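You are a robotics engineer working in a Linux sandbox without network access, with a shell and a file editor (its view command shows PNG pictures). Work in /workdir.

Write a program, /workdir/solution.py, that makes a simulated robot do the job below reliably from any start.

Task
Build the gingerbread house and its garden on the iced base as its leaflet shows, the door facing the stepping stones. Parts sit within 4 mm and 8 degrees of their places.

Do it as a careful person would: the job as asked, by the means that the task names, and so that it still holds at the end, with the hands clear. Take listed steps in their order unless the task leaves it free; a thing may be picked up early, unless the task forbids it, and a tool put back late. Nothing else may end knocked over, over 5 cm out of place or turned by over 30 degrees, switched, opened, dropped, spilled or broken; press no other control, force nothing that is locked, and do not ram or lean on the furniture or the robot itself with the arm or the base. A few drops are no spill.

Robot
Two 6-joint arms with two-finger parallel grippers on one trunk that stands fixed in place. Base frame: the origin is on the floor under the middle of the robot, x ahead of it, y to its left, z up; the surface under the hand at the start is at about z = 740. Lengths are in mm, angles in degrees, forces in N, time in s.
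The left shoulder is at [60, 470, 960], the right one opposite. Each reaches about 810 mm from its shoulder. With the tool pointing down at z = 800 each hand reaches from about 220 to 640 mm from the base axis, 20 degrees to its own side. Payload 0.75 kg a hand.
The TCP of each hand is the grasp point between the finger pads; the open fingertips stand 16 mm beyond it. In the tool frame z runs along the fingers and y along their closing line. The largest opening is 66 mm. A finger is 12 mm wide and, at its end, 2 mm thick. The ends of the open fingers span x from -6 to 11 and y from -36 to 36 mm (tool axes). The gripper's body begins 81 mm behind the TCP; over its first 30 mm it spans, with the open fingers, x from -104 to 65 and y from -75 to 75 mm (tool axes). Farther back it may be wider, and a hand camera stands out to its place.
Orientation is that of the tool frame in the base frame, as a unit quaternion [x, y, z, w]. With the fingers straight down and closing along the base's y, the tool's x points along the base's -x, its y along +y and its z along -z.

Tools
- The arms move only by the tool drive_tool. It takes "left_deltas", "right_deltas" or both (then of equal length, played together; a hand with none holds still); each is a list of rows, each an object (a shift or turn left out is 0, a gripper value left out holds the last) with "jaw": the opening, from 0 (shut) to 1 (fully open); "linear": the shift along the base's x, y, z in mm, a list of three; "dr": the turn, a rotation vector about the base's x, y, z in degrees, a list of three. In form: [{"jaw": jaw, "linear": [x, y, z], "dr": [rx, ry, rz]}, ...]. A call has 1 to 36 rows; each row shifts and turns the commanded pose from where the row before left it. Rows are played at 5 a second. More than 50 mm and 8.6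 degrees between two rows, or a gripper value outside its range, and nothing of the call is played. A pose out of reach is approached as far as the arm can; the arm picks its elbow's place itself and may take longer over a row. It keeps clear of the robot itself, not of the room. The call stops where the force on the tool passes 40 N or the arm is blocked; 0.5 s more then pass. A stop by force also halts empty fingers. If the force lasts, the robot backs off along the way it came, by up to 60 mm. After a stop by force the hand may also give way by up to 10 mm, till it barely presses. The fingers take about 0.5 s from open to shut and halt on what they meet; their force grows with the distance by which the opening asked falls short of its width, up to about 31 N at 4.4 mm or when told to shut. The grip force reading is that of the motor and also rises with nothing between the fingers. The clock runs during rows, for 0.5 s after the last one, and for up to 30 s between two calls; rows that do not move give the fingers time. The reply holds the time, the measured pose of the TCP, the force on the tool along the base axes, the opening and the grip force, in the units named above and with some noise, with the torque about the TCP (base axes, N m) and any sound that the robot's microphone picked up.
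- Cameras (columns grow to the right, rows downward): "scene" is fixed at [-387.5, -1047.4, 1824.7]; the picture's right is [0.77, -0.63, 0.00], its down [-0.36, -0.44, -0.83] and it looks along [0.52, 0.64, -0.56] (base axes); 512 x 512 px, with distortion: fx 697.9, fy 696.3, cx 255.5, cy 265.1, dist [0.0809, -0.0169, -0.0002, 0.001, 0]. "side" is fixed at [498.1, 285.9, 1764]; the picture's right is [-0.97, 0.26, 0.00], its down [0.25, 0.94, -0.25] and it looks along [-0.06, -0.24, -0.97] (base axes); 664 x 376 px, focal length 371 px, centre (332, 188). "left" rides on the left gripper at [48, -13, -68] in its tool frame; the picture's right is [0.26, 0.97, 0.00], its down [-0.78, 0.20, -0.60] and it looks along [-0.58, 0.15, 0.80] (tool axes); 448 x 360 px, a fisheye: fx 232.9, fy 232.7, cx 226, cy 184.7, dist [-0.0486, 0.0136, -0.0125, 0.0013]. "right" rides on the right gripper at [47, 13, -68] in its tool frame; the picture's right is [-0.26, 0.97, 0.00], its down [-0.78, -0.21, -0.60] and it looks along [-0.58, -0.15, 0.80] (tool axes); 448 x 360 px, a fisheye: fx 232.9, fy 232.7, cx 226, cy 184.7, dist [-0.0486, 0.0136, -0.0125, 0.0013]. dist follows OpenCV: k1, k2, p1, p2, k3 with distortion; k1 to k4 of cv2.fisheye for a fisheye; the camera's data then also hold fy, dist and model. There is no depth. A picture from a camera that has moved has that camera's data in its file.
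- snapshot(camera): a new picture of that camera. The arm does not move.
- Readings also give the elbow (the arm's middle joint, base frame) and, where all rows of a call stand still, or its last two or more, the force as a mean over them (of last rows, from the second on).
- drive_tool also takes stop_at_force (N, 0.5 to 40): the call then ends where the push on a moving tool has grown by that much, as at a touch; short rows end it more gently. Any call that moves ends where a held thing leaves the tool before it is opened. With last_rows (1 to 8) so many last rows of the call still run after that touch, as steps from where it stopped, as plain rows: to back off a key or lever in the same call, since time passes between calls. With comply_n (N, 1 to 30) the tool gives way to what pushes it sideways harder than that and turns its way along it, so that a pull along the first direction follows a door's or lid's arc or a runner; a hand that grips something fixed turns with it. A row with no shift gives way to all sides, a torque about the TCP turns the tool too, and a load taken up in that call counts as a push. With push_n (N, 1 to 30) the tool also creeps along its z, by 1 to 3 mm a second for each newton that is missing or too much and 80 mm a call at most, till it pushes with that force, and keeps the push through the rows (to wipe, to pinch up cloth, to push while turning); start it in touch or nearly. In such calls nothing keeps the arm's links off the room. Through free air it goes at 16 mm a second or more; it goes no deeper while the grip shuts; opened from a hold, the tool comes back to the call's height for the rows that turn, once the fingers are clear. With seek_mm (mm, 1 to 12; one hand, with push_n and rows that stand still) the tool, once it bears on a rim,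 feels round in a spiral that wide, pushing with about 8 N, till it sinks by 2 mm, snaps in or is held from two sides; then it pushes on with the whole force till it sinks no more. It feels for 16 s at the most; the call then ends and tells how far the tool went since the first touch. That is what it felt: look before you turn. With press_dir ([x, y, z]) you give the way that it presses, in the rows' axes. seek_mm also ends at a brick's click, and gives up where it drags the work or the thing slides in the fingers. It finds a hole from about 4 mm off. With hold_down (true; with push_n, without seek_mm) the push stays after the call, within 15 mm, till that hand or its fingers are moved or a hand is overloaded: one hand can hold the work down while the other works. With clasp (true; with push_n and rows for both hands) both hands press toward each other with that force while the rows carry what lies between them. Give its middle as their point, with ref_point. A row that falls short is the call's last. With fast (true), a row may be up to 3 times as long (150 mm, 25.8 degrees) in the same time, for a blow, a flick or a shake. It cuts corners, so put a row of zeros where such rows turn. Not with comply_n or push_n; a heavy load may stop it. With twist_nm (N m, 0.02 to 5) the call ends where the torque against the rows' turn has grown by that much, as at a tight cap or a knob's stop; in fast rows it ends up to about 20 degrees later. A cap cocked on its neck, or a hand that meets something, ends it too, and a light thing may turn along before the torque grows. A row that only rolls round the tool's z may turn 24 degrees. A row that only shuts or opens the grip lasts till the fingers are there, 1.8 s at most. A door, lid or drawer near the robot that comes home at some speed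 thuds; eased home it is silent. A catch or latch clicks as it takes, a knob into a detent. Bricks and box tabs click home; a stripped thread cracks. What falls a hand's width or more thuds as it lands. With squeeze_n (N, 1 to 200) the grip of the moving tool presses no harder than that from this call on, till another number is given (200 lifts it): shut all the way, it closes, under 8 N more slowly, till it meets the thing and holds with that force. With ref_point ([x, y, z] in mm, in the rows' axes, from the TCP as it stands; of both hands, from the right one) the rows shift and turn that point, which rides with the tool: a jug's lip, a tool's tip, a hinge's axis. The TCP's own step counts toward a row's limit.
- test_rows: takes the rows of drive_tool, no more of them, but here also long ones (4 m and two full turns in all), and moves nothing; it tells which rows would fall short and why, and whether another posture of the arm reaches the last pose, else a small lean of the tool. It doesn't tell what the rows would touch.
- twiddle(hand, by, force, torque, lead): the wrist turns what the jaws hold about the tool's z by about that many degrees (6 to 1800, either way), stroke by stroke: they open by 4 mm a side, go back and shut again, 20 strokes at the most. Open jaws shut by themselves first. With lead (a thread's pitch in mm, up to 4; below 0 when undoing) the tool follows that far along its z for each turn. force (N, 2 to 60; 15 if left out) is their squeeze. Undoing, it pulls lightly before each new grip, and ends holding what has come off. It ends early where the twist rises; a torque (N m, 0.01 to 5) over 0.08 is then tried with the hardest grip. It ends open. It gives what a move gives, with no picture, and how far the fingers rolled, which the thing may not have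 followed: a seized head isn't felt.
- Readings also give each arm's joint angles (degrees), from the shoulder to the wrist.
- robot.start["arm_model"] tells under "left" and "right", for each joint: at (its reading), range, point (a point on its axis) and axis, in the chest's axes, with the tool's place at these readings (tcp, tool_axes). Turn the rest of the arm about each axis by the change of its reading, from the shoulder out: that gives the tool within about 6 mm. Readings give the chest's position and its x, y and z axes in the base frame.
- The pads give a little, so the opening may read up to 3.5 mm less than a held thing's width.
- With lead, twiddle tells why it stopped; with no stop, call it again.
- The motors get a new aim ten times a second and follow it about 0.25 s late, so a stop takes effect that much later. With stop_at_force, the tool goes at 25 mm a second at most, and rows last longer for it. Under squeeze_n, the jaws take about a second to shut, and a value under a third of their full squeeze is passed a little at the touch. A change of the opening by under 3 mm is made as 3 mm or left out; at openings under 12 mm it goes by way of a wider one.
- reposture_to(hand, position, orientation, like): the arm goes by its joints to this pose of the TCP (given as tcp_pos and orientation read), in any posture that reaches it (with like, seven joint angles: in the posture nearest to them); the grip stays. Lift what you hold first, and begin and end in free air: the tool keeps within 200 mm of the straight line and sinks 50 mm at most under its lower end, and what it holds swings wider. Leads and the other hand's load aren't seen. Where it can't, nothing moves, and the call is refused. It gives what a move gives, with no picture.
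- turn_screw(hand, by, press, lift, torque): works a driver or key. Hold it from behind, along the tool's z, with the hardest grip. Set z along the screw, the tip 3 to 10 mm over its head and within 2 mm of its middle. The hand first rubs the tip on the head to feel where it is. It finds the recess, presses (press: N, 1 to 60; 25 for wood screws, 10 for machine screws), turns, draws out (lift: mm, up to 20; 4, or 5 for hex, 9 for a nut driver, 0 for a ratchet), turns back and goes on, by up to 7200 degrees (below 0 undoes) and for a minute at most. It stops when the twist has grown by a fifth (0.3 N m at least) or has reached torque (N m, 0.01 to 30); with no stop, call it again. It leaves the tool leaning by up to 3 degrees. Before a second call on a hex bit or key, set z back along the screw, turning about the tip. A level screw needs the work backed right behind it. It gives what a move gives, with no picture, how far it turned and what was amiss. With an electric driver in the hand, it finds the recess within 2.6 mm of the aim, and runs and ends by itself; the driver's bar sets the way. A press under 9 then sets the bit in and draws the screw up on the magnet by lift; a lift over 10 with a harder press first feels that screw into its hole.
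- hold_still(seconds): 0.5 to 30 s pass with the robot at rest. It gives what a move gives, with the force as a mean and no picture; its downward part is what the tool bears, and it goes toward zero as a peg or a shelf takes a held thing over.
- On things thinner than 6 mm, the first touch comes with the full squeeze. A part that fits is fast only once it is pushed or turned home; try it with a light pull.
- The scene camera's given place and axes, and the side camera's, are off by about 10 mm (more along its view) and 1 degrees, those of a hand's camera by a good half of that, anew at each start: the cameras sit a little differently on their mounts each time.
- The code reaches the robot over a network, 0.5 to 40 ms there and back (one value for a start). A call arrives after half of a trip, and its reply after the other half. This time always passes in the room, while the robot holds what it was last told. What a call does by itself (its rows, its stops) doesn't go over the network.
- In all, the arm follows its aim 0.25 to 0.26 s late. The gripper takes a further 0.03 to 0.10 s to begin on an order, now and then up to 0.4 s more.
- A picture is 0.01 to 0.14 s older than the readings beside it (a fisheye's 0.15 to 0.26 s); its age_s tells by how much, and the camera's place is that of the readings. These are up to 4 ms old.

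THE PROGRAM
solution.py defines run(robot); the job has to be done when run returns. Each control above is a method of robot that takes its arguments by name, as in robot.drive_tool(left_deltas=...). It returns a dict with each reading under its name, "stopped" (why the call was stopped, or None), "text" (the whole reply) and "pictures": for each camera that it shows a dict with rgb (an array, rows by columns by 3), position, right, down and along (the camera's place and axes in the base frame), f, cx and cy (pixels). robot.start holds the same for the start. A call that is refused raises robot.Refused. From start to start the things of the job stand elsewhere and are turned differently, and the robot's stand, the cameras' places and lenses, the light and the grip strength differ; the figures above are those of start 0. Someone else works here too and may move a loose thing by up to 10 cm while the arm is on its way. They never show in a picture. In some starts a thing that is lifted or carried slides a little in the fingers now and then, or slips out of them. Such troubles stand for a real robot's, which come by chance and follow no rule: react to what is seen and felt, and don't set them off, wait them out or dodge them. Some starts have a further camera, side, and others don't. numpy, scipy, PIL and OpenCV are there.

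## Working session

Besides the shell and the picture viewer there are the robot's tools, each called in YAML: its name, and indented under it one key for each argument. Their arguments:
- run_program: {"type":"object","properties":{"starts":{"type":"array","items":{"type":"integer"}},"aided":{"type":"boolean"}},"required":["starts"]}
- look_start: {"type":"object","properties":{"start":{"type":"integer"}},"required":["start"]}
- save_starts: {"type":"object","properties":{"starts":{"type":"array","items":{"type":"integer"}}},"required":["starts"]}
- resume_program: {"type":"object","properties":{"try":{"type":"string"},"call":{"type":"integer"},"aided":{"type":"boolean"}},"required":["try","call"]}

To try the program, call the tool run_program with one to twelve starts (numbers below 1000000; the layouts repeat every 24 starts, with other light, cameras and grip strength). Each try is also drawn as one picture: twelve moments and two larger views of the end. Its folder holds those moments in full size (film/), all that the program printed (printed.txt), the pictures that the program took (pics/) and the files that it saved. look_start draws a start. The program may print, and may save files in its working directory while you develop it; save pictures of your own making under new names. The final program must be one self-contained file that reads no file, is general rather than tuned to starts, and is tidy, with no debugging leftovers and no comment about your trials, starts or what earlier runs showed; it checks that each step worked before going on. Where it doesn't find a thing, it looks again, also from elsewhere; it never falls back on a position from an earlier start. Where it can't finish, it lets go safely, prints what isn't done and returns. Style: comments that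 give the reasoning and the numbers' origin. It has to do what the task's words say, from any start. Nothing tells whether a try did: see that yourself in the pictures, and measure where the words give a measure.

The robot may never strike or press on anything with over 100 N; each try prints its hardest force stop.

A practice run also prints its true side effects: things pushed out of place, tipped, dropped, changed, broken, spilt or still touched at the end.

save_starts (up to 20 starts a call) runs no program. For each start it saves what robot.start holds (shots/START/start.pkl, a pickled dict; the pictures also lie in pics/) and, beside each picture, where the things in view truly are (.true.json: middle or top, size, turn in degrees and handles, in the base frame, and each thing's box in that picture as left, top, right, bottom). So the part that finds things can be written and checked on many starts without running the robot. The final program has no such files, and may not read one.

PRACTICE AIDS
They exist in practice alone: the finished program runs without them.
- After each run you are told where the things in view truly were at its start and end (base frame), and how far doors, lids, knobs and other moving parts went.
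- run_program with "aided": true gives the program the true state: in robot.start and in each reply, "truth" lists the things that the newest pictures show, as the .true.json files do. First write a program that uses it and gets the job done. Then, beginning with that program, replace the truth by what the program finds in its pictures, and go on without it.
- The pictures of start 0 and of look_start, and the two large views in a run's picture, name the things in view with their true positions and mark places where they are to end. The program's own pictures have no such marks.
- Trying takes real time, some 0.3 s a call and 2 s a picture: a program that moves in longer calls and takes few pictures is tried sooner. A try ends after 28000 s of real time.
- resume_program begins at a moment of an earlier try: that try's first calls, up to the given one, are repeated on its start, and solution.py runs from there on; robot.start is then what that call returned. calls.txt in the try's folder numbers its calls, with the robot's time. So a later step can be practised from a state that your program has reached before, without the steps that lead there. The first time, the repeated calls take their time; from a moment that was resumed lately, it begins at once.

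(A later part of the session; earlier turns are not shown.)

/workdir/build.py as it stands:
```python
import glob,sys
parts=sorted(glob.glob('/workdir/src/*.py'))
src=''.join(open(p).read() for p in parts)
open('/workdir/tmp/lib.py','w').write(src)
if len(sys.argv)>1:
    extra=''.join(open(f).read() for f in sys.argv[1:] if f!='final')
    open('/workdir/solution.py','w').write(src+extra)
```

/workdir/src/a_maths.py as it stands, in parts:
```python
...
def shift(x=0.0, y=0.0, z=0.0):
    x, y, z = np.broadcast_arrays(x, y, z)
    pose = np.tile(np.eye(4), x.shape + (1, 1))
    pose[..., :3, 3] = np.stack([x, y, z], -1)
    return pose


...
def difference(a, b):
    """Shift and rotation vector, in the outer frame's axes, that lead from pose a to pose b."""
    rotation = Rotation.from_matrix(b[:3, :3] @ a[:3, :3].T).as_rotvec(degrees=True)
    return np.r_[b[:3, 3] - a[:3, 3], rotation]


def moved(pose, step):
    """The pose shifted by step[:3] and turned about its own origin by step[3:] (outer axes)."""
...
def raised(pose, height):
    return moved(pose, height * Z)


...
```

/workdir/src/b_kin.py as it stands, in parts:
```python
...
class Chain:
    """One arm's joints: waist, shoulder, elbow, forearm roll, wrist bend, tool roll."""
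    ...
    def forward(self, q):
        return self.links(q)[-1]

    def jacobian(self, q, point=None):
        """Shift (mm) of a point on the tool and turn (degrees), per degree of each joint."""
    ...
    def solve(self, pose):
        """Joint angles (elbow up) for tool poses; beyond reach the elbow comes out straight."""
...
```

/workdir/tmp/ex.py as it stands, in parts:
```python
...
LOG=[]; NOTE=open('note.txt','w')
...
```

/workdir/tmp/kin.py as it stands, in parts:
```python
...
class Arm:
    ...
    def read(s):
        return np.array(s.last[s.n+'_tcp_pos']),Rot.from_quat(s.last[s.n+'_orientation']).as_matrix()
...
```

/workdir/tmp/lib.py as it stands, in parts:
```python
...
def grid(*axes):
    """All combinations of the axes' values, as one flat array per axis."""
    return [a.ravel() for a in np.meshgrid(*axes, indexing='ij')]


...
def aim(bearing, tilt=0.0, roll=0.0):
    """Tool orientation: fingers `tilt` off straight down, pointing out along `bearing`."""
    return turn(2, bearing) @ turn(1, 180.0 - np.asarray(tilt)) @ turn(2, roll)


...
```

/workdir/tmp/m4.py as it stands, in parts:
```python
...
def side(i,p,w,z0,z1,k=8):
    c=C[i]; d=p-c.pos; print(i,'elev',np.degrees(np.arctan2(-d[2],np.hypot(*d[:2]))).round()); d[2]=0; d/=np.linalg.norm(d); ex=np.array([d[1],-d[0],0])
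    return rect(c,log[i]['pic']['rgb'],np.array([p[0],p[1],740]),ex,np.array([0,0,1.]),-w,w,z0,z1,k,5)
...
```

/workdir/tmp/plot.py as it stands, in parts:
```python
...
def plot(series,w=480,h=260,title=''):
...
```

```bash
cd /workdir/tmp
python3 cal0.py; cat e2.py; python3 - <<'E'
import pickle,numpy as np
for s in (0,1,9,10):
    st=pickle.load(open(f'/workdir/shots/{s}/start.pkl','rb')); print(s,st['chest position'],st['chest axes'],{k:v for k,v in st['pictures']['left'].items() if k!='rgb'})
print([ (j['point'],j['range']) for j in st['arm_model']['left']['joints']] if 'joints' in st['arm_model']['left'] else st['arm_model']['left'])
E
```

```text
0 mad [0.22 0.23 0.27 0.23 0.13 0.07] [-4.16 -2.69 -0.52 -0.59]
left [ -0.99  -0.26   0.1    3.25   0.97   3.25   8.32  -3.4  -10.82  -0.35  -0.47  -0.03] [ 47.45 -12.75 -67.63]
right [ 0.23  0.14  0.04 -1.67  1.73 -0.24 -6.22  1.35  4.45 -0.05 -0.11 -0.03] [ 47.59  12.49 -68.73]
9 mad [0.25 0.29 0.59 0.32 0.28 0.14] [-1.58 -3.28 -1.06  0.38]
left [ 1.76  0.27 -0.02 -3.56 -1.54  0.89 -6.16 -0.84  9.44 -0.2   0.19  0.03] [ 47.65 -12.36 -67.35]
right [ 0.35  0.23  0.28 -2.34  0.57 -0.9   1.48  0.83  4.13  0.64 -0.1  -0.03] [ 47.08  12.65 -68.31]
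10 mad [0.23 0.28 0.41 0.15 0.13 0.15] [ 4.04 -0.53  0.1   0.47]
left [-1.15 -0.12  0.    2.86 -0.51 -0.55 -4.74  1.09 -7.53  0.35  0.3   0.02] [ 48.5  -12.66 -66.77]
right [-0.78 -0.27  0.45  1.85 -1.25  1.39  6.94  1.83 -3.39 -0.73  0.03 -0.01] [ 47.13  12.66 -68.21]
def run(robot):
    rng=np.random.default_rng(1)
    B=[t for t in robot.start['truth'] if t['name']=='iced base'][0]
    for name in ('left','right'):
        A=Arm(robot,name); p0,R0=A.p.copy(),A.R.copy()
        O=Arm(robot,'right' if name=='left' else 'left'); o0=O.p.copy()
        O.go([330,-300*SIDE[O.n],1000],O.R)
        k=0
        while k<24:
            T=np.array(B['centre'])+[rng.uniform(-110,110),rng.uniform(-80,80),9]
            d=T-sh(name); h=np.degrees(np.arctan2(d[1],d[0]))
            R=tool(h+rng.uniform(-35,35),rng.uniform(-5,40),rng.uniform(-130,130))
            a=R@(CAMA[name]+[0.25,0,0.2]); a/=np.linalg.norm(a)
            p=T-a*rng.uniform(130,230)-R@CAMP[name]
            pts=np.array([[0,36,16],[0,-36,16],[-104,75,-81],[-104,-75,-81],[65,75,-81],[65,-75,-81],[70,0,-55]])@R.T+p
            if not ok(ik(name,p,R),5) or pts[:,2].min()<810 or pts[:,0].max()>680 or (pts[:,1].max()>200 and pts[:,2].min()<875): continue
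            good=True
            for f in np.linspace(0,1,12):
                Ri=Rot.from_rotvec(Rot.from_matrix(R@A.R.T).as_rotvec()*f).as_matrix()@A.R; pi=A.p+(p-A.p)*f
                pts=np.array([[0,36,16],[0,-36,16],[-104,75,-81],[-104,-75,-81],[65,75,-81],[65,-75,-81],[70,0,-55]])@Ri.T+pi
                if not ok(ik(name,pi,Ri),3) or pts[:,2].min()<805 or pts[:,0].max()>690 or (pts[:,1].max()>200 and pts[:,2].min()<870): good=False
            if not good or abs(ik(name,p,R)[5]-ik(name,A.p,A.R)[5])>120: continue
            A.go(p,R,rest=3); A.snap(); k+=1
        A.go(A.p+[-60,0,80],A.R); A.go(p0,tool(SIDE[name]*45,0)); O.go(o0,O.R)
        robot.start.update({k:v for k,v in O.last.items() if k.startswith(('left','right'))})
0 [0.0, -0.0, 960.2] [[1.0, 0.0, 0.0], [0.0, 1.0, 0.0], [0.0, 0.0, 1.0]] {'position': array([ 328.3,  168.8, 1057.6]), 'right': array([-0.2533,  0.9673,  0.0129]), 'down': array([0.7837, 0.1973, 0.589 ]), 'along': array([ 0.5672,  0.1593, -0.8081]), 'f': 232.9, 'cx': 226.0, 'cy': 184.7, 'fy': 232.7, 'dist': array([-0.0486,  0.0136, -0.0125,  0.0013]), 'model': 'fisheye', 'age_s': 0.204}
1 [-0.0, -0.0, 959.8] [[1.0, 0.0, 0.0], [0.0, 1.0, 0.0], [0.0, 0.0, 1.0]] {'position': array([ 274.6,  253.3, 1147.2]), 'right': array([-0.2545,  0.967 ,  0.0094]), 'down': array([0.782 , 0.2   , 0.5902]), 'along': array([ 0.5689,  0.1576, -0.8072]), 'f': 232.9, 'cx': 226.0, 'cy': 184.7, 'fy': 232.7, 'dist': array([-0.0486,  0.0136, -0.0125,  0.0013]), 'model': 'fisheye', 'age_s': 0.242}
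9 [0.2, 0.2, 959.9] [[1.0, 0.0, 0.0], [0.0, 1.0, 0.0], [0.0, 0.0, 1.0]] {'position': array([ 226.9,   80.1, 1138.7]), 'right': array([-0.2517,  0.9677,  0.0157]), 'down': array([0.7815, 0.1937, 0.5931]), 'along': array([ 0.5708,  0.1616, -0.805 ]), 'f': 232.9, 'cx': 226.0, 'cy': 184.7, 'fy': 232.7, 'dist': array([-0.0486,  0.0136, -0.0125,  0.0013]), 'model': 'fisheye', 'age_s': 0.23}
10 [-0.0, -0.1, 959.9] [[1.0, 0.0, 0.0], [0.0, 1.0, 0.0], [0.0, 0.0, 1.0]] {'position': array([ 316.6,  190.8, 1088.5]), 'right': array([-0.2529,  0.9674,  0.0137]), 'down': array([0.7842, 0.1966, 0.5886]), 'along': array([ 0.5667,  0.1595, -0.8084]), 'f': 232.9, 'cx': 226.0, 'cy': 184.7, 'fy': 232.7, 'dist': array([-0.0486,  0.0136, -0.0125,  0.0013]), 'model': 'fisheye', 'age_s': 0.237}
{'at': [41.14, 9.52, 0.0, 85.27, 0.17, 86.17, 40.97], 'range': [[-175.0, 175.0], [-104.0, 70.0], [0.0, 0.0], [2.0, 178.0], [-175.0, 175.0], [-105.0, 126.0], [-175.0, 175.0]], 'point': [[60.0, 470.0, -48.0], [60.0, 470.0, 0.0], [60.0, 470.0, 0.0], [141.6, 398.7, 286.0], [291.7, 267.6, 269.3], [366.7, 202.0, 261.0], [365.2, 202.9, 156.2]], 'axis': [[0.0, 0.0, -1.0], [0.6579, 0.7531, 0.0], [0.0, 0.0, 0.0], [0.6579, 0.7531, 0.0], [-0.7504, 0.6556, 0.0835], [0.6577, 0.7532, -0.0029], [0.0146, -0.0089, 0.9999]], 'slides': [False, False, False, False, False, False, False], 'tcp': [363.9, 203.8, 61.2], 'tool_axes': [[-0.9999, 0.002, 0.0138], [0.0021, 1.0, 0.0088], [-0.0138, 0.0089, -0.9999]]}
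```

```bash
cd /workdir; cat > tmp/e6.py <<'E'

import pickle
def readq(ch,n,r):
    q=np.delete(r[n+'_joint angles'],2); T=shift(*r[n+'_tcp_pos']); T[:3,:3]=Rotation.from_quat(r[n+'_orientation']).as_matrix()
    return q+np.linalg.lstsq(np.vstack([np.eye(6),ch.jacobian(q)]),np.r_[np.zeros(6),difference(ch.forward(q),T)],rcond=None)[0]
def run(robot):
    rng=np.random.default_rng(0); LOG=[]
    for n in ('left','right'):
        ch=Chain(n); S={}
        def play(qs,tag):
            rows=[]; T=ch.forward(S['o'])
            for q in qs:
                T1=ch.forward(q); d=difference(T,T1); T=T1; rows.append({'linear':list(d[:3]),'dr':list(d[3:])})
            r=robot.drive_tool(**{n+'_deltas':rows}); S['o']=qs[-1]; S['q']=readq(ch,n,r)
            LOG.append((n,tag,len(qs),S['o'],S['q'],r['t'],r[n+'_contact_force'],r[n+'_wrist_torque']))
        def big(q,tag):
            k=int(abs(q-S['o']).max()/3.5)+1; play([S['o']+(q-S['o'])*f for f in np.arange(1,k+1)/k]+[q],tag)
        T=shift(330,-200*ch.sign,930)@aim(45*ch.sign); q=ch.solve(T)
        robot.reposture_to(hand=n,position=list(T[:3,3]),orientation=list(Rotation.from_matrix(T[:3,:3]).as_quat()),like=list(np.insert(q,2,0))); S['o']=q
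        for T in (shift(400,0,900)@aim(50*ch.sign,20,30),shift(300,-300*ch.sign,900)@aim(35*ch.sign,0,-60)):
            q0=ch.solve(T); big(q0,'go')
            for s in (1,-1,1,-1): big(q0+s*np.array([1,2,1.5,1.5,1.5,1.5]),'band')
            up=LOG[-2][3]-LOG[-2][4]; dn=LOG[-1][3]-LOG[-1][4]; band=(up-dn)/2; mid=(up+dn)/2
            Tt=ch.forward(S['q'])
            for k in range(10):
                Tt=moved(Tt,np.r_[rng.normal(0,1,3)*rng.choice([.5,2]),rng.normal(0,.2,3)]); qt=ch.solve(Tt)
                for it in range(3):
                    e=qt-S['q']; s=np.where(abs(e)>[.012,.015,.015,.03,.03,.06],np.sign(e),0); o=qt+mid+band*s; before=S['q']
                    play([o,o],('step',it,qt,s))
                    mid=np.where(s!=0,mid+.7*(qt-S['q']),mid)
            for k in range(3):
                for dz,tag in ((12,'up'),(-4,'pre'),(-8,'down')):
                    Tt=raised(Tt,dz); qt=ch.solve(Tt); e=qt-S['q']; s=np.where(abs(e)>[.012,.015,.015,.03,.03,.06],np.sign(e),0); o=qt+mid+band*s
                    play([o-e*f for f in (.8,.6,.4,.2,0,0)],(tag,0,qt,s)); mid=np.where(s!=0,mid+.7*(qt-S['q']),mid)
        big(ch.solve(shift(300,-300*ch.sign,1000)@aim(35*ch.sign)),'go')
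    pickle.dump(LOG,open('log.pkl','wb'))
E
python3 build.py tmp/e6.py
```

```text
(no output)
```

run_program:
  starts: [1,2]

```text
start 1: the program ran to its end; ended at 220 s after 180 calls; force stops 0; side effects: none; picture: runs/009_start1/film.png
truly, at the start (base frame, mm): iced base middle [556.0, 67.0, 749.0], turned 174.0 degrees; side wall middle [495.0, 310.0, 775.0], turned -91.0 degrees; footed tree half middle [413.0, 356.0, 779.0], turned -91.0 degrees; pointed tree half middle [412.0, 266.0, 782.0], turned -91.0 degrees; side wall middle [536.0, 310.0, 775.0], turned -91.0 degrees; footed tree half middle [453.0, 265.0, 779.0], turned -91.0 degrees; pointed tree half middle [454.0, 355.0, 782.0], turned -91.0 degrees; door gable middle [618.0, 309.0, 791.0], turned -91.0 degrees; window gable middle [577.0, 309.0, 791.0], turned -91.0 degrees; chocolate fence middle [372.0, 377.0, 764.0], turned -91.0 degrees; chocolate fence middle [372.0, 311.0, 764.0], turned -91.0 degrees; chocolate fence middle [371.0, 245.0, 764.0], turned -91.0 degrees; lollipop middle [375.0, -121.0, 747.0], turned 175.0 degrees; roof panel middle [223.0, -213.0, 755.0], turned -25.0 degrees; lollipop middle [308.0, -15.0, 747.0], turned 91.0 degrees; roof panel middle [768.0, -276.0, 755.0], turned -113.0 degrees
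truly, at the end (base frame, mm): iced base middle [556.0, 67.0, 749.0], turned 174.0 degrees; side wall middle [495.0, 310.0, 775.0], turned -91.0 degrees; footed tree half middle [413.0, 356.0, 779.0], turned -91.0 degrees; pointed tree half middle [412.0, 266.0, 782.0], turned -91.0 degrees; side wall middle [536.0, 310.0, 775.0], turned -91.0 degrees; footed tree half middle [453.0, 265.0, 779.0], turned -91.0 degrees; pointed tree half middle [454.0, 355.0, 782.0], turned -91.0 degrees; door gable middle [618.0, 309.0, 791.0], turned -91.0 degrees; window gable middle [577.0, 309.0, 791.0], turned -91.0 degrees; chocolate fence middle [372.0, 377.0, 764.0], turned -91.0 degrees; chocolate fence middle [372.0, 311.0, 764.0], turned -91.0 degrees; chocolate fence middle [371.0, 245.0, 764.0], turned -91.0 degrees; lollipop middle [375.0, -121.0, 747.0], turned 175.0 degrees; roof panel middle [223.0, -213.0, 755.0], turned -25.0 degrees; lollipop middle [308.0, -15.0, 747.0], turned 91.0 degrees; roof panel middle [768.0, -276.0, 755.0], turned -113.0 degrees

start 2: the program ran to its end; ended at 217 s after 180 calls; force stops 0; side effects: none; picture: runs/009_start2/film.png
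truly, at the start (base frame, mm): iced base middle [472.0, 41.0, 749.0], turned 86.0 degrees; side wall middle [464.0, 318.0, 775.0], turned -89.0 degrees; footed tree half middle [382.0, 362.0, 779.0], turned -89.0 degrees; pointed tree half middle [383.0, 272.0, 782.0], turned -89.0 degrees; side wall middle [505.0, 319.0, 775.0], turned -89.0 degrees; footed tree half middle [424.0, 273.0, 779.0], turned -89.0 degrees; pointed tree half middle [423.0, 363.0, 782.0], turned -89.0 degrees; door gable middle [587.0, 320.0, 791.0], turned -89.0 degrees; window gable middle [546.0, 319.0, 791.0], turned -89.0 degrees; chocolate fence middle [340.0, 382.0, 764.0], turned -89.0 degrees; chocolate fence middle [341.0, 316.0, 764.0], turned -89.0 degrees; chocolate fence middle [342.0, 250.0, 764.0], turned -89.0 degrees; lollipop middle [747.0, -249.0, 747.0], turned -103.0 degrees; roof panel middle [555.0, -223.0, 755.0], turned -10.0 degrees; lollipop middle [632.0, -54.0, 747.0], turned -4.0 degrees; roof panel middle [658.0, -200.0, 755.0], turned 0.0 degrees
truly, at the end (base frame, mm): iced base middle [472.0, 41.0, 749.0], turned 86.0 degrees; side wall middle [464.0, 318.0, 775.0], turned -89.0 degrees; footed tree half middle [382.0, 362.0, 779.0], turned -89.0 degrees; pointed tree half middle [383.0, 272.0, 782.0], turned -89.0 degrees; side wall middle [505.0, 319.0, 775.0], turned -89.0 degrees; footed tree half middle [424.0, 273.0, 779.0], turned -89.0 degrees; pointed tree half middle [423.0, 363.0, 782.0], turned -89.0 degrees; door gable middle [587.0, 320.0, 791.0], turned -89.0 degrees; window gable middle [546.0, 319.0, 791.0], turned -89.0 degrees; chocolate fence middle [340.0, 382.0, 764.0], turned -89.0 degrees; chocolate fence middle [341.0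, 316.0, 764.0], turned -89.0 degrees; chocolate fence middle [342.0, 250.0, 764.0], turned -89.0 degrees; lollipop middle [747.0, -249.0, 747.0], turned -103.0 degrees; roof panel middle [555.0, -223.0, 755.0], turned -10.0 degrees; lollipop middle [632.0, -54.0, 747.0], turned -4.0 degrees; roof panel middle [658.0, -200.0, 755.0], turned 0.0 degrees
```

```bash
cd /workdir/tmp; cat > an6.py <<'E'
from lib import *
import pickle
np.set_printoptions(precision=2,suppress=True,linewidth=200)
for s in (1,2):
    L=pickle.load(open(f'../runs/009_start{s}/log.pkl','rb')); st={}
    for i,(n,tag,k,o,q,t,F,M) in enumerate(L):
        ch=Chain(n)
        if tag=='band' and L[i+1][1]!='band': print(s,n,'band',((L[i-1][3]-L[i-1][4])-(o-q))/2,'mid',((L[i-1][3]-L[i-1][4])+(o-q))/2)
        if isinstance(tag,tuple):
            e=difference(ch.forward(tag[2]),ch.forward(q)); st.setdefault((tag[0],tag[1]),[]).append(e)
            if s==1 and 4<i<17: print(tag[1],tag[3].astype(int),'lead',o-q,'moved',q-L[i-1][4],'left',tag[2]-q)
    for k,v in st.items(): print(k,'rms',np.sqrt((np.array(v)**2).mean(0)),'max',abs(np.array(v)).max(0))
E
python3 an6.py
```

```text
1 left band [ 0.23  0.56  0.53 -0.04  0.51  0.41] mid [ 1.33  2.14 -9.04 -2.12 -3.95 -6.08]
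0 [-1 -1  0  1  0  1] lead [ 1.05  1.69 -9.   -2.04 -4.21 -6.34] moved [ 0.02 -0.14 -0.05 -0.04  0.26  0.88] left [-0.05  0.11  0.04  0.12 -0.26 -0.67]
1 [-1  1  1  1 -1 -1] lead [ 1.05  2.9  -8.87 -1.88 -4.23 -6.73] moved [-0.03 -0.    0.39 -0.08 -0.49 -0.89] left [-0.01  0.12 -0.35  0.2   0.23  0.22]
2 [-1  1 -1  1  1  1] lead [ 1.03  2.98 -9.69 -2.   -3.99 -6.32] moved [ 0.01  0.01 -0.48  0.26  0.95  0.56] left [-0.02  0.11  0.12 -0.06 -0.71 -0.34]
0 [-1  1  1  1 -1 -1] lead [ 0.94  2.92 -8.54 -1.67 -4.65 -7.16] moved [-0.01  0.22 -0.03 -0.13 -1.04 -0.87] left [-0.1  -0.02  0.13  0.31  0.14 -0.12]
1 [-1 -1  1  1  1 -1] lead [ 0.87  1.8  -8.51 -1.53 -4.36 -7.17] moved [-0.01 -0.02  0.06  0.08  0.83 -0.08] left [-0.1  -0.    0.07  0.23 -0.68 -0.05]
2 [-1  0  1  1 -1  0] lead [ 0.85  2.37 -8.56 -1.48 -4.79 -6.66] moved [-0.05 -0.01  0.1   0.11 -1.07 -0.13] left [-0.04  0.01 -0.03  0.12  0.39  0.08]
0 [-1  1 -1  1  1  1] lead [ 0.88  3.04 -9.72 -1.6  -3.84 -6.48] moved [-0.02  0.01 -0.03  0.27  0.36  0.44] left [ 0.01  0.11 -0.12 -0.09  0.04 -0.14]
1 [ 0  1 -1 -1  1 -1] lead [ 1.09  2.97 -9.16 -1.72 -4.44 -7.14] moved [ 0.03  0.15 -0.64  0.14  0.63 -0.24] left [-0.02 -0.04  0.52 -0.22 -0.59  0.11]
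2 [-1 -1  1 -1 -1  1] lead [ 0.89  1.8  -8.35 -1.85 -4.62 -6.29] moved [-0.04  0.01  0.6  -0.03 -1.25  0.04] left [ 0.02 -0.05 -0.08 -0.19  0.66  0.07]
0 [-1 -1  1  0  1 -1] lead [ 0.85  1.54 -8.5  -1.59 -3.97 -7.07] moved [-0.15 -0.03  0.78 -0.27  0.56 -0.24] left [-0.04 -0.28 -0.18  0.24 -0.17  0.06]
1 [-1 -1 -1  1 -1  0] lead [ 1.07  1.55 -9.25 -1.74 -4.51 -6.61] moved [-0.24 -0.2  -0.43  0.11 -0.59 -0.02] left [ 0.21 -0.08  0.25  0.13  0.42  0.07]
2 [ 1 -1  1  1  1  1] lead [ 1.11  1.53 -8.33 -1.59 -4.18 -6.78] moved [ 0.57 -0.04  0.3  -0.06  0.98  0.57] left [-0.36 -0.04 -0.05  0.19 -0.56 -0.5 ]
1 left band [ 0.07 -0.12  0.28  1.28  1.28 -0.62] mid [ 13.41  -1.82 -13.31 -14.62  11.64  14.54]
1 right band [-0.05  1.06  0.2   0.27  0.29 -0.08] mid [-0.14 -1.4  -0.2   0.11 -0.17 -0.09]
1 right band [ 0.17  0.6   0.37  0.35  0.15 -0.08] mid [ 0.1  -0.57 -0.44 -0.07  0.01  0.15]
('step', 0) rms [2.48 3.52 1.99 1.01 0.73 0.73] max [7.46 9.69 5.04 2.73 2.7  1.72]
('step', 1) rms [2.38 3.91 2.22 1.06 0.72 0.66] max [6.51 9.98 5.44 2.75 2.07 1.86]
('step', 2) rms [2.56 3.74 2.05 1.11 0.66 0.65] max [7.94 9.93 4.98 3.01 2.25 1.73]
('up', 0) rms [4.16 3.93 5.19 1.06 1.2  0.49] max [ 9.91 12.33 11.96  3.34  2.92  1.08]
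('pre', 0) rms [1.9  3.86 2.85 1.18 0.46 0.74] max [3.88 8.78 6.26 2.86 0.91 1.4 ]
('down', 0) rms [3.95 2.06 1.41 0.59 1.11 0.88] max [8.39 3.44 2.8  1.12 2.41 2.05]
2 left band [-0.09  0.89  0.47  0.21  0.12 -0.06] mid [ 0.18 -0.75 -1.26 -0.08  0.25  0.34]
2 left band [0.18 0.77 0.28 0.08 0.   0.32] mid [-0.24 -0.86 -0.02  0.13 -0.25 -0.31]
2 right band [ 0.03  1.14 -0.13  0.2   0.41  0.19] mid [ 0.03 -1.06 -0.66  0.02 -0.15 -0.1 ]
2 right band [0.21 0.46 0.46 0.3  0.2  0.22] mid [ 0.24 -0.59 -0.33 -0.02 -0.31  0.3 ]
('step', 0) rms [1.42 1.32 3.1  0.31 0.3  0.24] max [ 3.83  4.53 12.33  1.46  0.92  0.65]
('step', 1) rms [1.3  1.42 2.54 0.35 0.33 0.28] max [3.63 4.87 8.32 0.93 0.9  0.71]
('step', 2) rms [1.07 1.15 3.3  0.33 0.32 0.27] max [3.37 3.12 8.64 1.2  0.83 0.77]
('up', 0) rms [1.58 1.99 2.41 0.48 0.29 0.26] max [2.56 4.45 4.97 1.24 0.53 0.51]
('pre', 0) rms [1.48 1.26 4.3  0.35 0.37 0.28] max [ 3.84  2.74 10.06  0.78  0.79  0.64]
('down', 0) rms [1.78 2.08 4.81 0.65 0.49 0.24] max [ 3.92  4.14 10.92  1.51  0.97  0.36]
```

```bash
cd /workdir/tmp; head -c 1500 ../runs/009_start1/calls.txt; echo; cat > an6b.py <<'E'
from lib import *
import pickle
np.set_printoptions(precision=2,suppress=True,linewidth=200,floatmode='fixed',sign=' ')
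L=pickle.load(open(f'../runs/009_start2/log.pkl','rb'))
for i,(n,tag,k,o,q,t,F,M) in enumerate(L[:34]):
    ch=Chain(n); J=ch.jacobian(q); tau=-(np.degrees(J[:3]).T@F/1000+J[3:].T@M)
    if i: print(i,tag if isinstance(tag,str) else tag[1],'do',o-L[i-1][3],'dq',q-L[i-1][4],'lead',o-q,'tau',tau)
L=pickle.load(open(f'../runs/009_start1/log.pkl','rb'))
for l in L[:3]: print(l[3],l[4])
E
python3 an6b.py
```

```text
1 1.3 s reposture_to
2 3.6 s drive_tool
3 4.5 s drive_tool
4 5.5 s drive_tool
5 6.6 s drive_tool
6 7.8 s drive_tool
7 8.7 s drive_tool
8 9.6 s drive_tool
9 10.6 s drive_tool
10 11.5 s drive_tool
11 12.4 s drive_tool
12 13.3 s drive_tool
13 14.3 s drive_tool
14 15.2 s drive_tool
15 16.1 s drive_tool
16 17.1 s drive_tool
17 18.0 s drive_tool
18 19.0 s drive_tool
19 20.0 s drive_tool
20 20.9 s drive_tool
21 21.8 s drive_tool
22 22.8 s drive_tool
23 23.7 s drive_tool
24 24.6 s drive_tool
25 25.6 s drive_tool
26 26.5 s drive_tool
27 27.4 s drive_tool
28 28.4 s drive_tool
29 29.3 s drive_tool
30 30.0 s drive_tool
31 31.0 s drive_tool
32 31.9 s drive_tool
33 32.8 s drive_tool
34 33.8 s drive_tool
35 34.7 s drive_tool
36 35.6 s drive_tool
37 36.8 s drive_tool
38 38.5 s drive_tool
39 40.2 s drive_tool
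40 42.0 s drive_tool
41 43.7 s drive_tool
42 45.4 s drive_tool
43 46.6 s drive_tool
44 48.3 s drive_tool
45 50.0 s drive_tool
46 56.0 s drive_tool
47 56.9 s drive_tool
48 58.0 s drive_tool
49 59.2 s drive_tool
50 60.3 s drive_tool
51 61.2 s drive_tool
52 62.2 s drive_tool
53 63.1 s drive_tool
54 64.0 s drive_tool
55 65.0 s drive_tool
56 65.9 s drive_tool
57 66.8 s drive_tool
58 67.8 s drive_tool
59 68.7 s drive_tool
60 69.6 s drive_tool
61 70.6 s drive_tool
62 71.5 s drive_tool
63 72.4 s drive_tool
64 73.4 s drive_tool
65 74.3 s drive_tool
66 75.2 s drive_tool
67 76.2 s drive_tool
68 77.1 s drive_tool
69 78.0 s drive_tool
70 79.0 s drive_tool
71 79.9 s drive_tool
72 80.8 s drive_tool
73 
1 band do [ 1.00  2.00  1.50  1.50  1.50  1.50] dq [ 0.97  1.91  0.76  1.29  1.45  0.85] lead [ 0.07 -0.29 -0.22  0.23  0.07  0.19] tau [ 0.20  1.67  1.17  0.13  0.34  0.04]
2 band do [-2.00 -4.00 -3.00 -3.00 -3.00 -3.00] dq [-1.83 -2.35 -2.05 -2.74 -2.68 -2.54] lead [-0.11 -1.94 -1.17 -0.03 -0.25 -0.27] tau [ 0.26 -2.01 -0.40 -0.01  0.29 -0.04]
3 band do [ 2.00  4.00  3.00  3.00  3.00  3.00] dq [ 1.80  1.92  2.62  2.84  2.38  2.45] lead [ 0.10  0.14 -0.79  0.12  0.37  0.28] tau [-0.26  1.56  0.98  0.01  0.24  0.05]
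4 band do [-2.00 -4.00 -3.00 -3.00 -3.00 -3.00] dq [-2.18 -2.22 -2.06 -2.59 -2.76 -3.12] lead [ 0.27 -1.64 -1.74 -0.29  0.13  0.40] tau [ 0.05 -1.85 -0.35 -0.11  0.27 -0.07]
5 0 do [-0.10 -0.02 -0.02  0.23  0.13  0.15] dq [ 0.02 -0.10 -0.02 -0.33 -0.20  0.69] lead [ 0.16 -1.56 -1.73  0.27  0.47 -0.14] tau [ 0.35 -2.03 -1.16  0.00 -0.15 -0.02]
6 1 do [ 0.09  1.84  0.47  0.21  0.12 -0.18] dq [ 0.05  0.32 -0.19  0.65  0.16 -0.68] lead [ 0.20 -0.04 -1.07 -0.17  0.42  0.36] tau [-0.26  0.21 -0.74  0.03 -0.56  0.09]
7 2 do [-0.05 -1.95  0.47 -0.62  0.04  0.06] dq [-0.01 -0.00  0.07 -0.56  0.45  0.07] lead [ 0.15 -1.98 -0.67 -0.23  0.02  0.34] tau [ 0.07 -0.89  1.59 -0.02  1.64 -0.06]
8 0 do [-0.16 -0.08  0.08  0.96 -0.72 -0.47] dq [ 0.01 -0.01 -0.02  0.35 -0.31 -0.02] lead [-0.02 -2.05 -0.57  0.39 -0.39 -0.11] tau [-0.48 -1.96 -0.11 -0.08  0.57  0.02]
9 1 do [-0.13 -0.10  0.09  0.20 -0.20 -0.36] dq [-0.05 -0.07  0.03  0.42 -0.44 -0.22] lead [-0.11 -2.08 -0.50  0.16 -0.15 -0.26] tau [-0.26 -0.83  1.86  0.04  1.61  0.02]
10 2 do [-0.10 -0.05  0.08 -0.51  0.34 -0.21] dq [-0.19 -0.27  0.37  0.05  0.01 -0.66] lead [-0.02 -1.86 -0.80 -0.40  0.18  0.19] tau [-0.19 -1.78  0.24 -0.08  0.92  0.01]
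11 0 do [-0.10  2.04 -1.27 -0.13  0.13  0.41] dq [-0.02  0.34 -0.98 -0.58  0.22  0.55] lead [-0.10 -0.16 -1.09  0.04  0.09  0.05] tau [ 0.06 -0.23 -2.38 -0.06 -1.65 -0.01]
12 1 do [ 0.08 -1.80  1.35  0.69 -0.27  0.06] dq [ 0.01  0.01  0.49  0.50 -0.29 -0.07] lead [-0.03 -1.97 -0.23  0.23  0.10  0.18] tau [-0.02  0.18  2.99  0.09  2.13 -0.00]
13 2 do [ 0.07 -0.02  0.06 -0.49  0.40  0.11] dq [-0.04 -0.03  0.24  0.06  0.28 -0.09] lead [ 0.09 -1.97 -0.41 -0.32  0.22  0.39] tau [-0.08 -0.72  1.86  0.07  1.80  0.04]
14 0 do [ 0.08 -0.32  0.66  0.28 -0.57  0.00] dq [ 0.02 -0.22  0.48 -0.06 -0.12  0.08] lead [ 0.15 -2.06 -0.24  0.02 -0.23  0.31] tau [ 0.28  0.29  3.14  0.21  2.20  0.04]
15 1 do [-0.05 -0.06  0.09  0.21 -0.16  0.06] dq [-0.01 -0.03  0.03  0.08 -0.04  0.05] lead [ 0.11 -2.09 -0.17  0.15 -0.35  0.32] tau [-0.43 -0.62  1.92 -0.02  1.60  0.03]
16 2 do [-0.04 -0.04  0.07 -0.20 -0.13 -0.08] dq [-0.01 -0.03  0.01  0.07 -0.01 -0.06] lead [ 0.08 -2.11 -0.11 -0.12 -0.47  0.30] tau [-0.31 -0.63  2.54  0.03  2.08  0.04]
17 0 do [ 0.01  1.83  0.18 -0.21 -0.48  0.07] dq [ 0.02  0.06  0.16 -0.23 -0.69  0.08] lead [ 0.07 -0.34 -0.09 -0.09 -0.26  0.28] tau [-0.53  2.24  1.45 -0.11  0.23 -0.00]
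18 1 do [ 0.11 -1.80  0.03  0.54  0.35  0.06] dq [ 0.02 -0.00 -0.03  0.44  0.39 -0.02] lead [ 0.15 -2.15 -0.03 -0.00 -0.30  0.37] tau [-0.17 -0.79  1.77  0.05  1.62  0.04]
19 2 do [ 0.09 -0.02  0.05 -0.60 -0.40  0.08] dq [ 0.06 -0.02  0.04 -0.46 -0.24  0.21] lead [ 0.19 -2.15 -0.03 -0.14 -0.47  0.24] tau [ 0.06 -0.75  1.31 -0.04  1.17 -0.01]
20 0 do [ 0.11 -0.05 -0.48  0.60 -0.04  0.07] dq [ 0.11 -0.00 -0.03  0.18 -0.19  0.20] lead [ 0.18 -2.20 -0.48  0.28 -0.32  0.11] tau [-0.47 -1.65  0.52 -0.04  0.91  0.04]
21 1 do [-0.11 -0.04  0.47  0.04  0.34 -0.19] dq [-0.00 -0.15  0.28  0.20 -0.13 -0.04] lead [ 0.06 -2.09 -0.29  0.12  0.14 -0.04] tau [-0.30 -0.61  2.53  0.00  2.03  0.01]
22 2 do [-0.11  1.85 -1.12 -0.51  0.19 -0.16] dq [-0.02  0.20 -0.59 -0.46  0.26  0.01] lead [-0.03 -0.43 -0.82  0.07  0.07 -0.21] tau [-0.22 -0.68 -2.72 -0.18 -1.81 -0.05]
23 0 do [-0.19  0.65 -1.68  0.69  1.35 -0.41] dq [-0.27  0.76 -1.69  0.79  1.13 -0.60] lead [ 0.04 -0.55 -0.81 -0.03  0.29 -0.03] tau [-0.73 -0.47 -2.48 -0.17 -1.65  0.02]
24 1 do [-0.16 -1.89  1.02 -0.71  0.15 -0.04] dq [-0.04 -0.04  0.28 -0.89  0.41  0.01] lead [-0.07 -2.40 -0.08  0.15  0.03 -0.08] tau [-0.61 -0.85  1.85 -0.16  1.88  0.00]
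25 2 do [ 0.05 -0.08 -1.07  0.74 -0.37  0.07] dq [-0.02 -0.06 -0.67  0.69 -0.06 -0.22] lead [-0.00 -2.42 -0.47  0.20 -0.28  0.22] tau [ 0.09 -2.13 -0.92  0.10 -0.06  0.06]
26 0 do [-0.28 -0.38  1.13  0.10  0.88 -0.58] dq [-0.16 -0.54  0.85  0.19  0.27 -0.22] lead [-0.13 -2.26 -0.20  0.12  0.33 -0.14] tau [ 0.35 -0.81  1.91  0.16  1.88  0.01]
27 1 do [-0.19  1.89 -1.31 -0.52  0.24 -0.26] dq [-0.31  0.18 -0.90 -0.34  0.75 -0.30] lead [-0.02 -0.55 -0.60 -0.06 -0.18 -0.11] tau [ 0.02 -0.71 -2.99 -0.07 -2.01 -0.01]
28 2 do [-0.16 -1.81  1.21  0.55 -0.52 -0.06] dq [-0.04  0.01  0.29  0.25 -0.37 -0.20] lead [-0.14 -2.36  0.31  0.23 -0.33  0.03] tau [-0.54 -0.02  2.62 -0.05  1.94  0.04]
29 0 do [ 0.08 -0.02  0.51  0.19 -0.35 -0.38] dq [ 0.02 -0.06  0.82  0.21 -0.59 -0.07] lead [-0.08 -2.32  0.00  0.21 -0.10 -0.27] tau [ 0.62 -0.28  2.63  0.28  2.05  0.05]
30 1 do [-0.07  1.80 -1.14 -0.44  0.39 -0.19] dq [-0.11 -0.04 -0.21  0.16  0.11 -0.69] lead [-0.05 -0.48 -0.93 -0.39  0.18  0.23] tau [ 0.42 -0.49 -2.53  0.01 -1.86 -0.07]
31 2 do [-0.09  0.05 -0.05 -0.14  0.08  0.18] dq [-0.19  0.09 -0.34  0.01  0.25 -0.02] lead [ 0.06 -0.52 -0.64 -0.55  0.00  0.42] tau [ 0.06 -0.71 -2.67 -0.09 -1.70 -0.04]
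32 0 do [ 0.07  0.15  0.90 -0.58  0.19  0.65] dq [ 0.00  0.09  0.51 -0.93 -0.02  0.53] lead [ 0.12 -0.46 -0.25 -0.20  0.21  0.55] tau [-0.04  1.56  1.27 -0.07  0.30 -0.03]
33 1 do [ 0.24  0.04 -1.27  0.61  0.11  0.18] dq [ 0.05  0.21 -1.14  0.50  0.51  0.30] lead [ 0.31 -0.63 -0.38 -0.09 -0.20  0.42] tau [ 0.03 -0.57 -2.82  0.06 -1.91  0.06]
[ 54.67  35.65  70.10  -1.96  54.33 -24.47] [ 52.56  30.53  77.84  -1.67  57.44 -18.87]
[ 55.67  37.65  71.60  -0.46  55.83 -22.97] [ 53.48  32.25  79.62  -0.26  57.72 -17.74]
[ 53.67  33.65  68.60  -3.46  52.83 -25.97] [ 52.41  31.65  78.61  -1.41  56.93 -19.51]
```

```bash
cd /workdir/tmp; cat e3.py; cat > an6c.py <<'E'
import pickle,numpy as np
L=pickle.load(open('../runs/006_start0/log.pkl','rb')); print(len(L),type(L[0]),[ (type(x).__name__) for x in L[0]])
E
python3 an6c.py; cat plot.py
```

```text
import pickle
def run(robot):
    A={n:Arm(robot,n) for n in SIDE}; out=[]
    q0={'left':ik('left',[450,110,900],tool(-40,15)),'right':ik('right',[330,-200,860],tool(45,0,60))}
    for n in A: A[n].go(*fk(n,q0[n]))
    def step(dq,tag,rest=0):
        kw={}
        for n,a in A.items():
            p,R=fk(n,q0[n]+dq); kw[n+'_deltas']=[{'linear':list(p-a.p),'dr':list(Rot.from_matrix(R@a.R.T).as_rotvec(degrees=True))}]+[{'linear':[0,0,0]}]*rest; a.p,a.R=p,R
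        r=robot.drive_tool(**kw); out.append((tag,dq.copy(),{k:v for k,v in r.items() if k not in('pictures','text')}))
    for j in range(6):
        st=[.1,.25,.4,.3,.3,.3][j]; dq=np.zeros(6)
        for sg in [1]*10+[-1]*20+[1]*20+[-1]*10:
            dq[j]+=sg*st; step(dq,j)
    dq=np.array([1,-2,3,2,2,2.]); step(dq,'jump')
    for i in range(10): step(dq,'hold',i//3*3)
    dq=-dq*.4; step(dq,'jump')
    for i in range(10): step(dq,'hold',i//3*3)
    pickle.dump((q0,out),open('log.pkl','wb'))
2 <class 'dict'> ['str', 'str']
import numpy as np, cv2
def plot(series,w=480,h=260,title=''):
    im=np.full((h,w,3),255,np.uint8); xs=np.concatenate([s[0] for s in series]); ys=np.concatenate([s[1] for s in series])
    x0,x1,y0,y1=xs.min(),xs.max()+1e-9,ys.min(),ys.max()+1e-9
    f=lambda x,y:np.int32(np.c_[40+(x-x0)/(x1-x0)*(w-50),h-20-(y-y0)/(y1-y0)*(h-40)])
    if y0<0<y1: cv2.polylines(im,[f(np.array([x0,x1]),np.zeros(2))],False,(200,200,200))
    for s,c in zip(series,[(200,0,0),(0,0,220),(0,150,0),(0,140,200),(150,0,150),(0,0,0)]*3):
        p=f(np.array(s[0]),np.array(s[1])); cv2.polylines(im,[p],False,c,1,cv2.LINE_AA)
        if len(p)<200:
            for q in p: cv2.circle(im,tuple(q),2,c,-1)
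    T=lambda t,p:cv2.putText(im,t,p,0,.4,(0,0,0),1,cv2.LINE_AA)
    T('%.2f'%y1,(0,22));T('%.2f'%y0,(0,h-20));T('%.2f'%x0,(35,h-5));T('%.2f'%x1,(w-45,h-5));T(title,(80,12)); return im
def grid(ims,n,fn='a.png'):
    ims=list(ims)+[ims[0]*0]*(-len(ims)%n); cv2.imwrite(fn,np.vstack([np.hstack(ims[i:i+n]) for i in range(0,len(ims),n)]))
```

```bash
cd /workdir/tmp; cat >> lib_extra.py <<'E'
from lib import *
import pickle
np.set_printoptions(precision=2,suppress=True,linewidth=200)
def readq(ch,n,r):
    q=np.delete(r[n+'_joint angles'],2); T=shift(*r[n+'_tcp_pos']); T[:3,:3]=Rotation.from_quat(r[n+'_orientation']).as_matrix()
    return q+np.linalg.lstsq(np.vstack([np.eye(6),ch.jacobian(q)]),np.r_[np.zeros(6),difference(ch.forward(q),T)],rcond=None)[0]
E
cat > an6c.py <<'E'
from lib_extra import *
import plot
q0,out=pickle.load(open('../runs/006_start0/log.pkl','rb')); ims=[]
n='right'; ch=Chain(n)
for j in range(6):
    o=[x for x in out if x[0]==j]; Q=np.array([readq(ch,n,x[2]) for x in o]); C=np.array([q0[n]+x[1] for x in o]); i=np.arange(len(o))
    ims.append(plot.plot([(i,(C-Q)[:,k]-(C-Q)[:,k].mean()) for k in range(6)],600,330,'sweep %d: lead of q1 blue,q2 red,q3 green,q4 orange,q5 purple,q6 black'%(j+1)))
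plot.grid(ims,3)
E
python3 an6c.py
```

```text
(no output)
```

View /workdir/tmp/a.png

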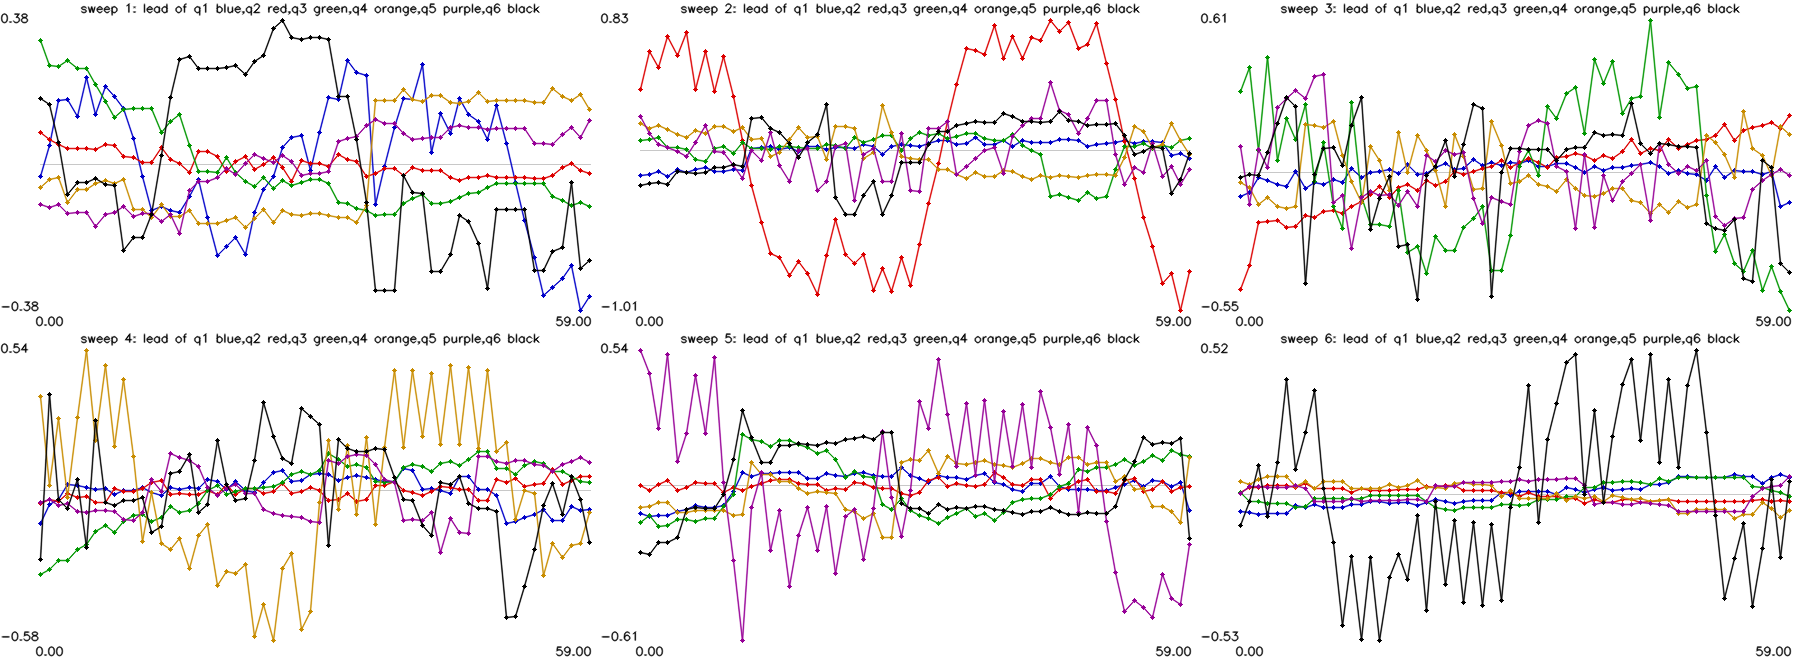

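```bash
cd /workdir/tmp; cat > an6c.py <<'E'
from lib_extra import *
q0,out=pickle.load(open('../runs/006_start0/log.pkl','rb')); ims=[]
for n in('right','left'):
  ch=Chain(n)
  for j in (5,3,4,0):
    o=[x for x in out if x[0]==j]; Q=np.array([readq(ch,n,x[2]) for x in o])
    print(n,j+1,'inc',np.diff(Q[:,j])[11:49])
    if j==5: print('  quat',[tuple(x[2][n+'_orientation'][:2]) for x in o[12:30]]); print('  t',np.diff([x[2]['t'] for x in o])[11:30])
E
python3 an6c.py; python3 -c "
import pickle;st=pickle.load(open('/workdir/shots/0/start.pkl','rb'));print(st.keys());print(st['text'][:1500])"
```

```text
right 6 inc [-0.55 -0.   -0.6   0.   -0.53 -0.38 -0.21 -0.53  0.04 -0.7   0.   -0.53 -0.   -0.59  0.   -0.59 -0.02 -0.64  0.15  0.    0.8   0.    0.17  0.15  0.27  0.81 -0.    0.63  0.06  0.11  0.21  0.59 -0.01
  0.69 -0.    0.62  0.    0.17]
  quat [(0.149, 0.989), (0.149, 0.989), (0.144, 0.99), (0.144, 0.99), (0.139, 0.99), (0.136, 0.991), (0.134, 0.991), (0.129, 0.992), (0.13, 0.992), (0.124, 0.992), (0.124, 0.992), (0.119, 0.993), (0.119, 0.993), (0.114, 0.993), (0.114, 0.993), (0.109, 0.994), (0.109, 0.994), (0.103, 0.995)]
  t [0.7 0.8 0.7 0.8 0.7 0.7 0.8 0.7 0.7 0.8 0.7 0.8 0.7 0.7 0.8 0.7 0.7 0.8 0.7]
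right 4 inc [-0.49 -0.1  -0.28 -0.34 -0.18 -0.43 -0.35 -0.06 -0.36 -0.29 -0.33 -0.02 -0.42 -0.16 -0.57 -0.36 -0.01 -0.37 -0.12  0.06  0.56  0.05  0.57  0.    0.64  0.    0.    0.6   0.    0.55  0.06  0.57 -0.
  0.61  0.    0.61  0.    0.61]
right 5 inc [-0.82 -0.44  0.01 -0.46  0.   -0.5  -0.41 -0.13 -0.48 -0.03 -0.52 -0.33 -0.1  -0.5  -0.6  -0.04 -0.15 -0.48 -0.05  0.4   0.03  0.52  0.5   0.05  0.58  0.01  0.62  0.03  0.52  0.05  0.55  0.    0.44
  0.49  0.1   0.65 -0.04  0.37]
right 1 inc [-0.01 -0.11 -0.09 -0.1  -0.14 -0.14  0.    0.   -0.12 -0.12 -0.05 -0.21 -0.16 -0.13 -0.18 -0.13 -0.11 -0.01  0.    0.01  0.11  0.    0.13  0.11  0.44  0.    0.    0.02  0.1   0.01  0.33  0.    0.15
  0.01  0.14  0.12  0.15  0.01]
left 6 inc [-0.27 -0.82 -0.13 -0.32 -0.29 -0.32 -0.24 -0.32 -0.29 -0.32 -0.29 -0.33 -0.22 -0.27 -0.33 -0.29 -0.38 -0.22  0.   -0.07  0.59  0.01  0.36  0.    0.76  0.22 -0.    0.53  0.21  0.1   0.7   0.24  0.05
  0.71  0.26  0.    0.07  0.59]
  quat [(0.318, 0.94), (0.325, 0.938), (0.326, 0.937), (0.329, 0.936), (0.331, 0.935), (0.334, 0.934), (0.335, 0.934), (0.338, 0.933), (0.34, 0.932), (0.343, 0.931), (0.345, 0.93), (0.348, 0.929), (0.35, 0.928), (0.352, 0.928), (0.355, 0.927), (0.357, 0.926), (0.36, 0.925), (0.362, 0.924)]
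  t [0.7 0.8 0.7 0.8 0.7 0.7 0.8 0.7 0.7 0.8 0.7 0.8 0.7 0.7 0.8 0.7 0.7 0.8 0.7]
left 4 inc [-0.06  0.02 -0.68  0.   -0.45 -0.02 -0.69  0.   -0.57  0.02 -0.65 -0.07 -0.56 -0.05  0.02 -0.59 -0.   -0.6  -0.02  0.32  0.38  0.33  0.25  0.3   0.34  0.17  0.19  0.33  0.24  0.29  0.47  0.43  0.31
  0.31  0.13  0.02  0.51  0.36]
left 5 inc [-0.32  0.01 -0.32 -0.53 -0.26 -0.31 -0.33 -0.5  -0.4  -0.01 -0.49 -0.43 -0.01 -0.19 -0.38 -0.41 -0.47 -0.05 -0.02  0.27  0.    0.28  0.16  0.31  0.24  0.23  0.99  0.07  0.5   0.    0.44  0.47  0.06
  0.33  0.32  0.18  0.32  0.18]
left 1 inc [-0.01 -0.   -0.31 -0.   -0.18 -0.01 -0.01 -0.17 -0.17 -0.1   0.01 -0.15 -0.05 -0.12 -0.05 -0.05 -0.15 -0.02 -0.02  0.   -0.01  0.01  0.02  0.13  0.01  0.17  0.17  0.04 -0.01  0.    0.22  0.21  0.02
  0.14  0.05  0.03  0.1   0.15]
dict_keys(['stopped', 'text', 't', 'left_tcp_pos', 'left_orientation', 'left_contact_force', 'left_wrist_torque', 'left_finger_gap', 'left_grip_force', 'left_joint angles', 'left_elbow', 'right_tcp_pos', 'right_orientation', 'right_contact_force', 'right_wrist_torque', 'right_finger_gap', 'right_grip_force', 'right_joint angles', 'right_elbow', 'chest position', 'chest axes', 'pictures', 'arm_model'])
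t: 0.0
left_tcp_pos: [374.9, 182.4, 989.6]
left_orientation: [0.001, 1.0, 0.005, -0.006]
left_contact_force: [-0.5, -0.1, 1.4]
left_wrist_torque: [-0.01, -0.04, 0.0]
left_finger_gap: 66.0
left_grip_force: 0.1
left_joint angles: [42.4, 14.7, 0.0, 84.2, 0.1, 82.2, 42.2]
left_elbow: [159.2, 379.9, 1235.1]
right_tcp_pos: [324.9, -136.9, 994.0]
right_orientation: [-0.002, 1.0, -0.006, -0.004]
right_contact_force: [0.6, 0.3, 0.3]
right_wrist_torque: [0.0, 0.02, 0.01]
right_finger_gap: 66.0
right_grip_force: 0.1
right_joint angles: [51.5, 14.2, 0.0, 83.9, 0.0, 82.8, 51.3]
right_elbow: [142.0, -367.0, 1236.1]
chest position: [0.0, -0.0, 960.2]
chest axes: [[1.0, 0.0, 0.0], [0.0, 1.0, 0.0], [0.0, 0.0, 1.0]]
```

```bash
cd /workdir; python3 - <<'E'
s=open('tmp/e6.py').read()
a=s.index("            rows=[]"); b=s.index("            LOG.append")
s=s[:a]+"""            q=qs[-1]; T=ch.forward(q)
            r=robot.reposture_to(hand=n,position=list(T[:3,3]),orientation=list(Rotation.from_matrix(T[:3,:3]).as_quat()),like=list(np.insert(q,2,0)))
            if r['stopped'] or len(LOG)==8: print(tag,r['stopped'],r['text'][:200])
            if len(LOG)%2: r=robot.drive_tool(**{n+'_deltas':[{'linear':[0,0,0]}]}) if n=='right' else r
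            S['o']=q; S['q']=readq(ch,n,r)
"""+s[b:]
open('tmp/e7.py','w').write(s)
E
python3 build.py tmp/e7.py; sed -i "s/for s in (1,2):/for s in (2,):/; s/009_/010_/; s/s==1 and/s==2 and/" tmp/an6.py
```

```text
(no output)
```

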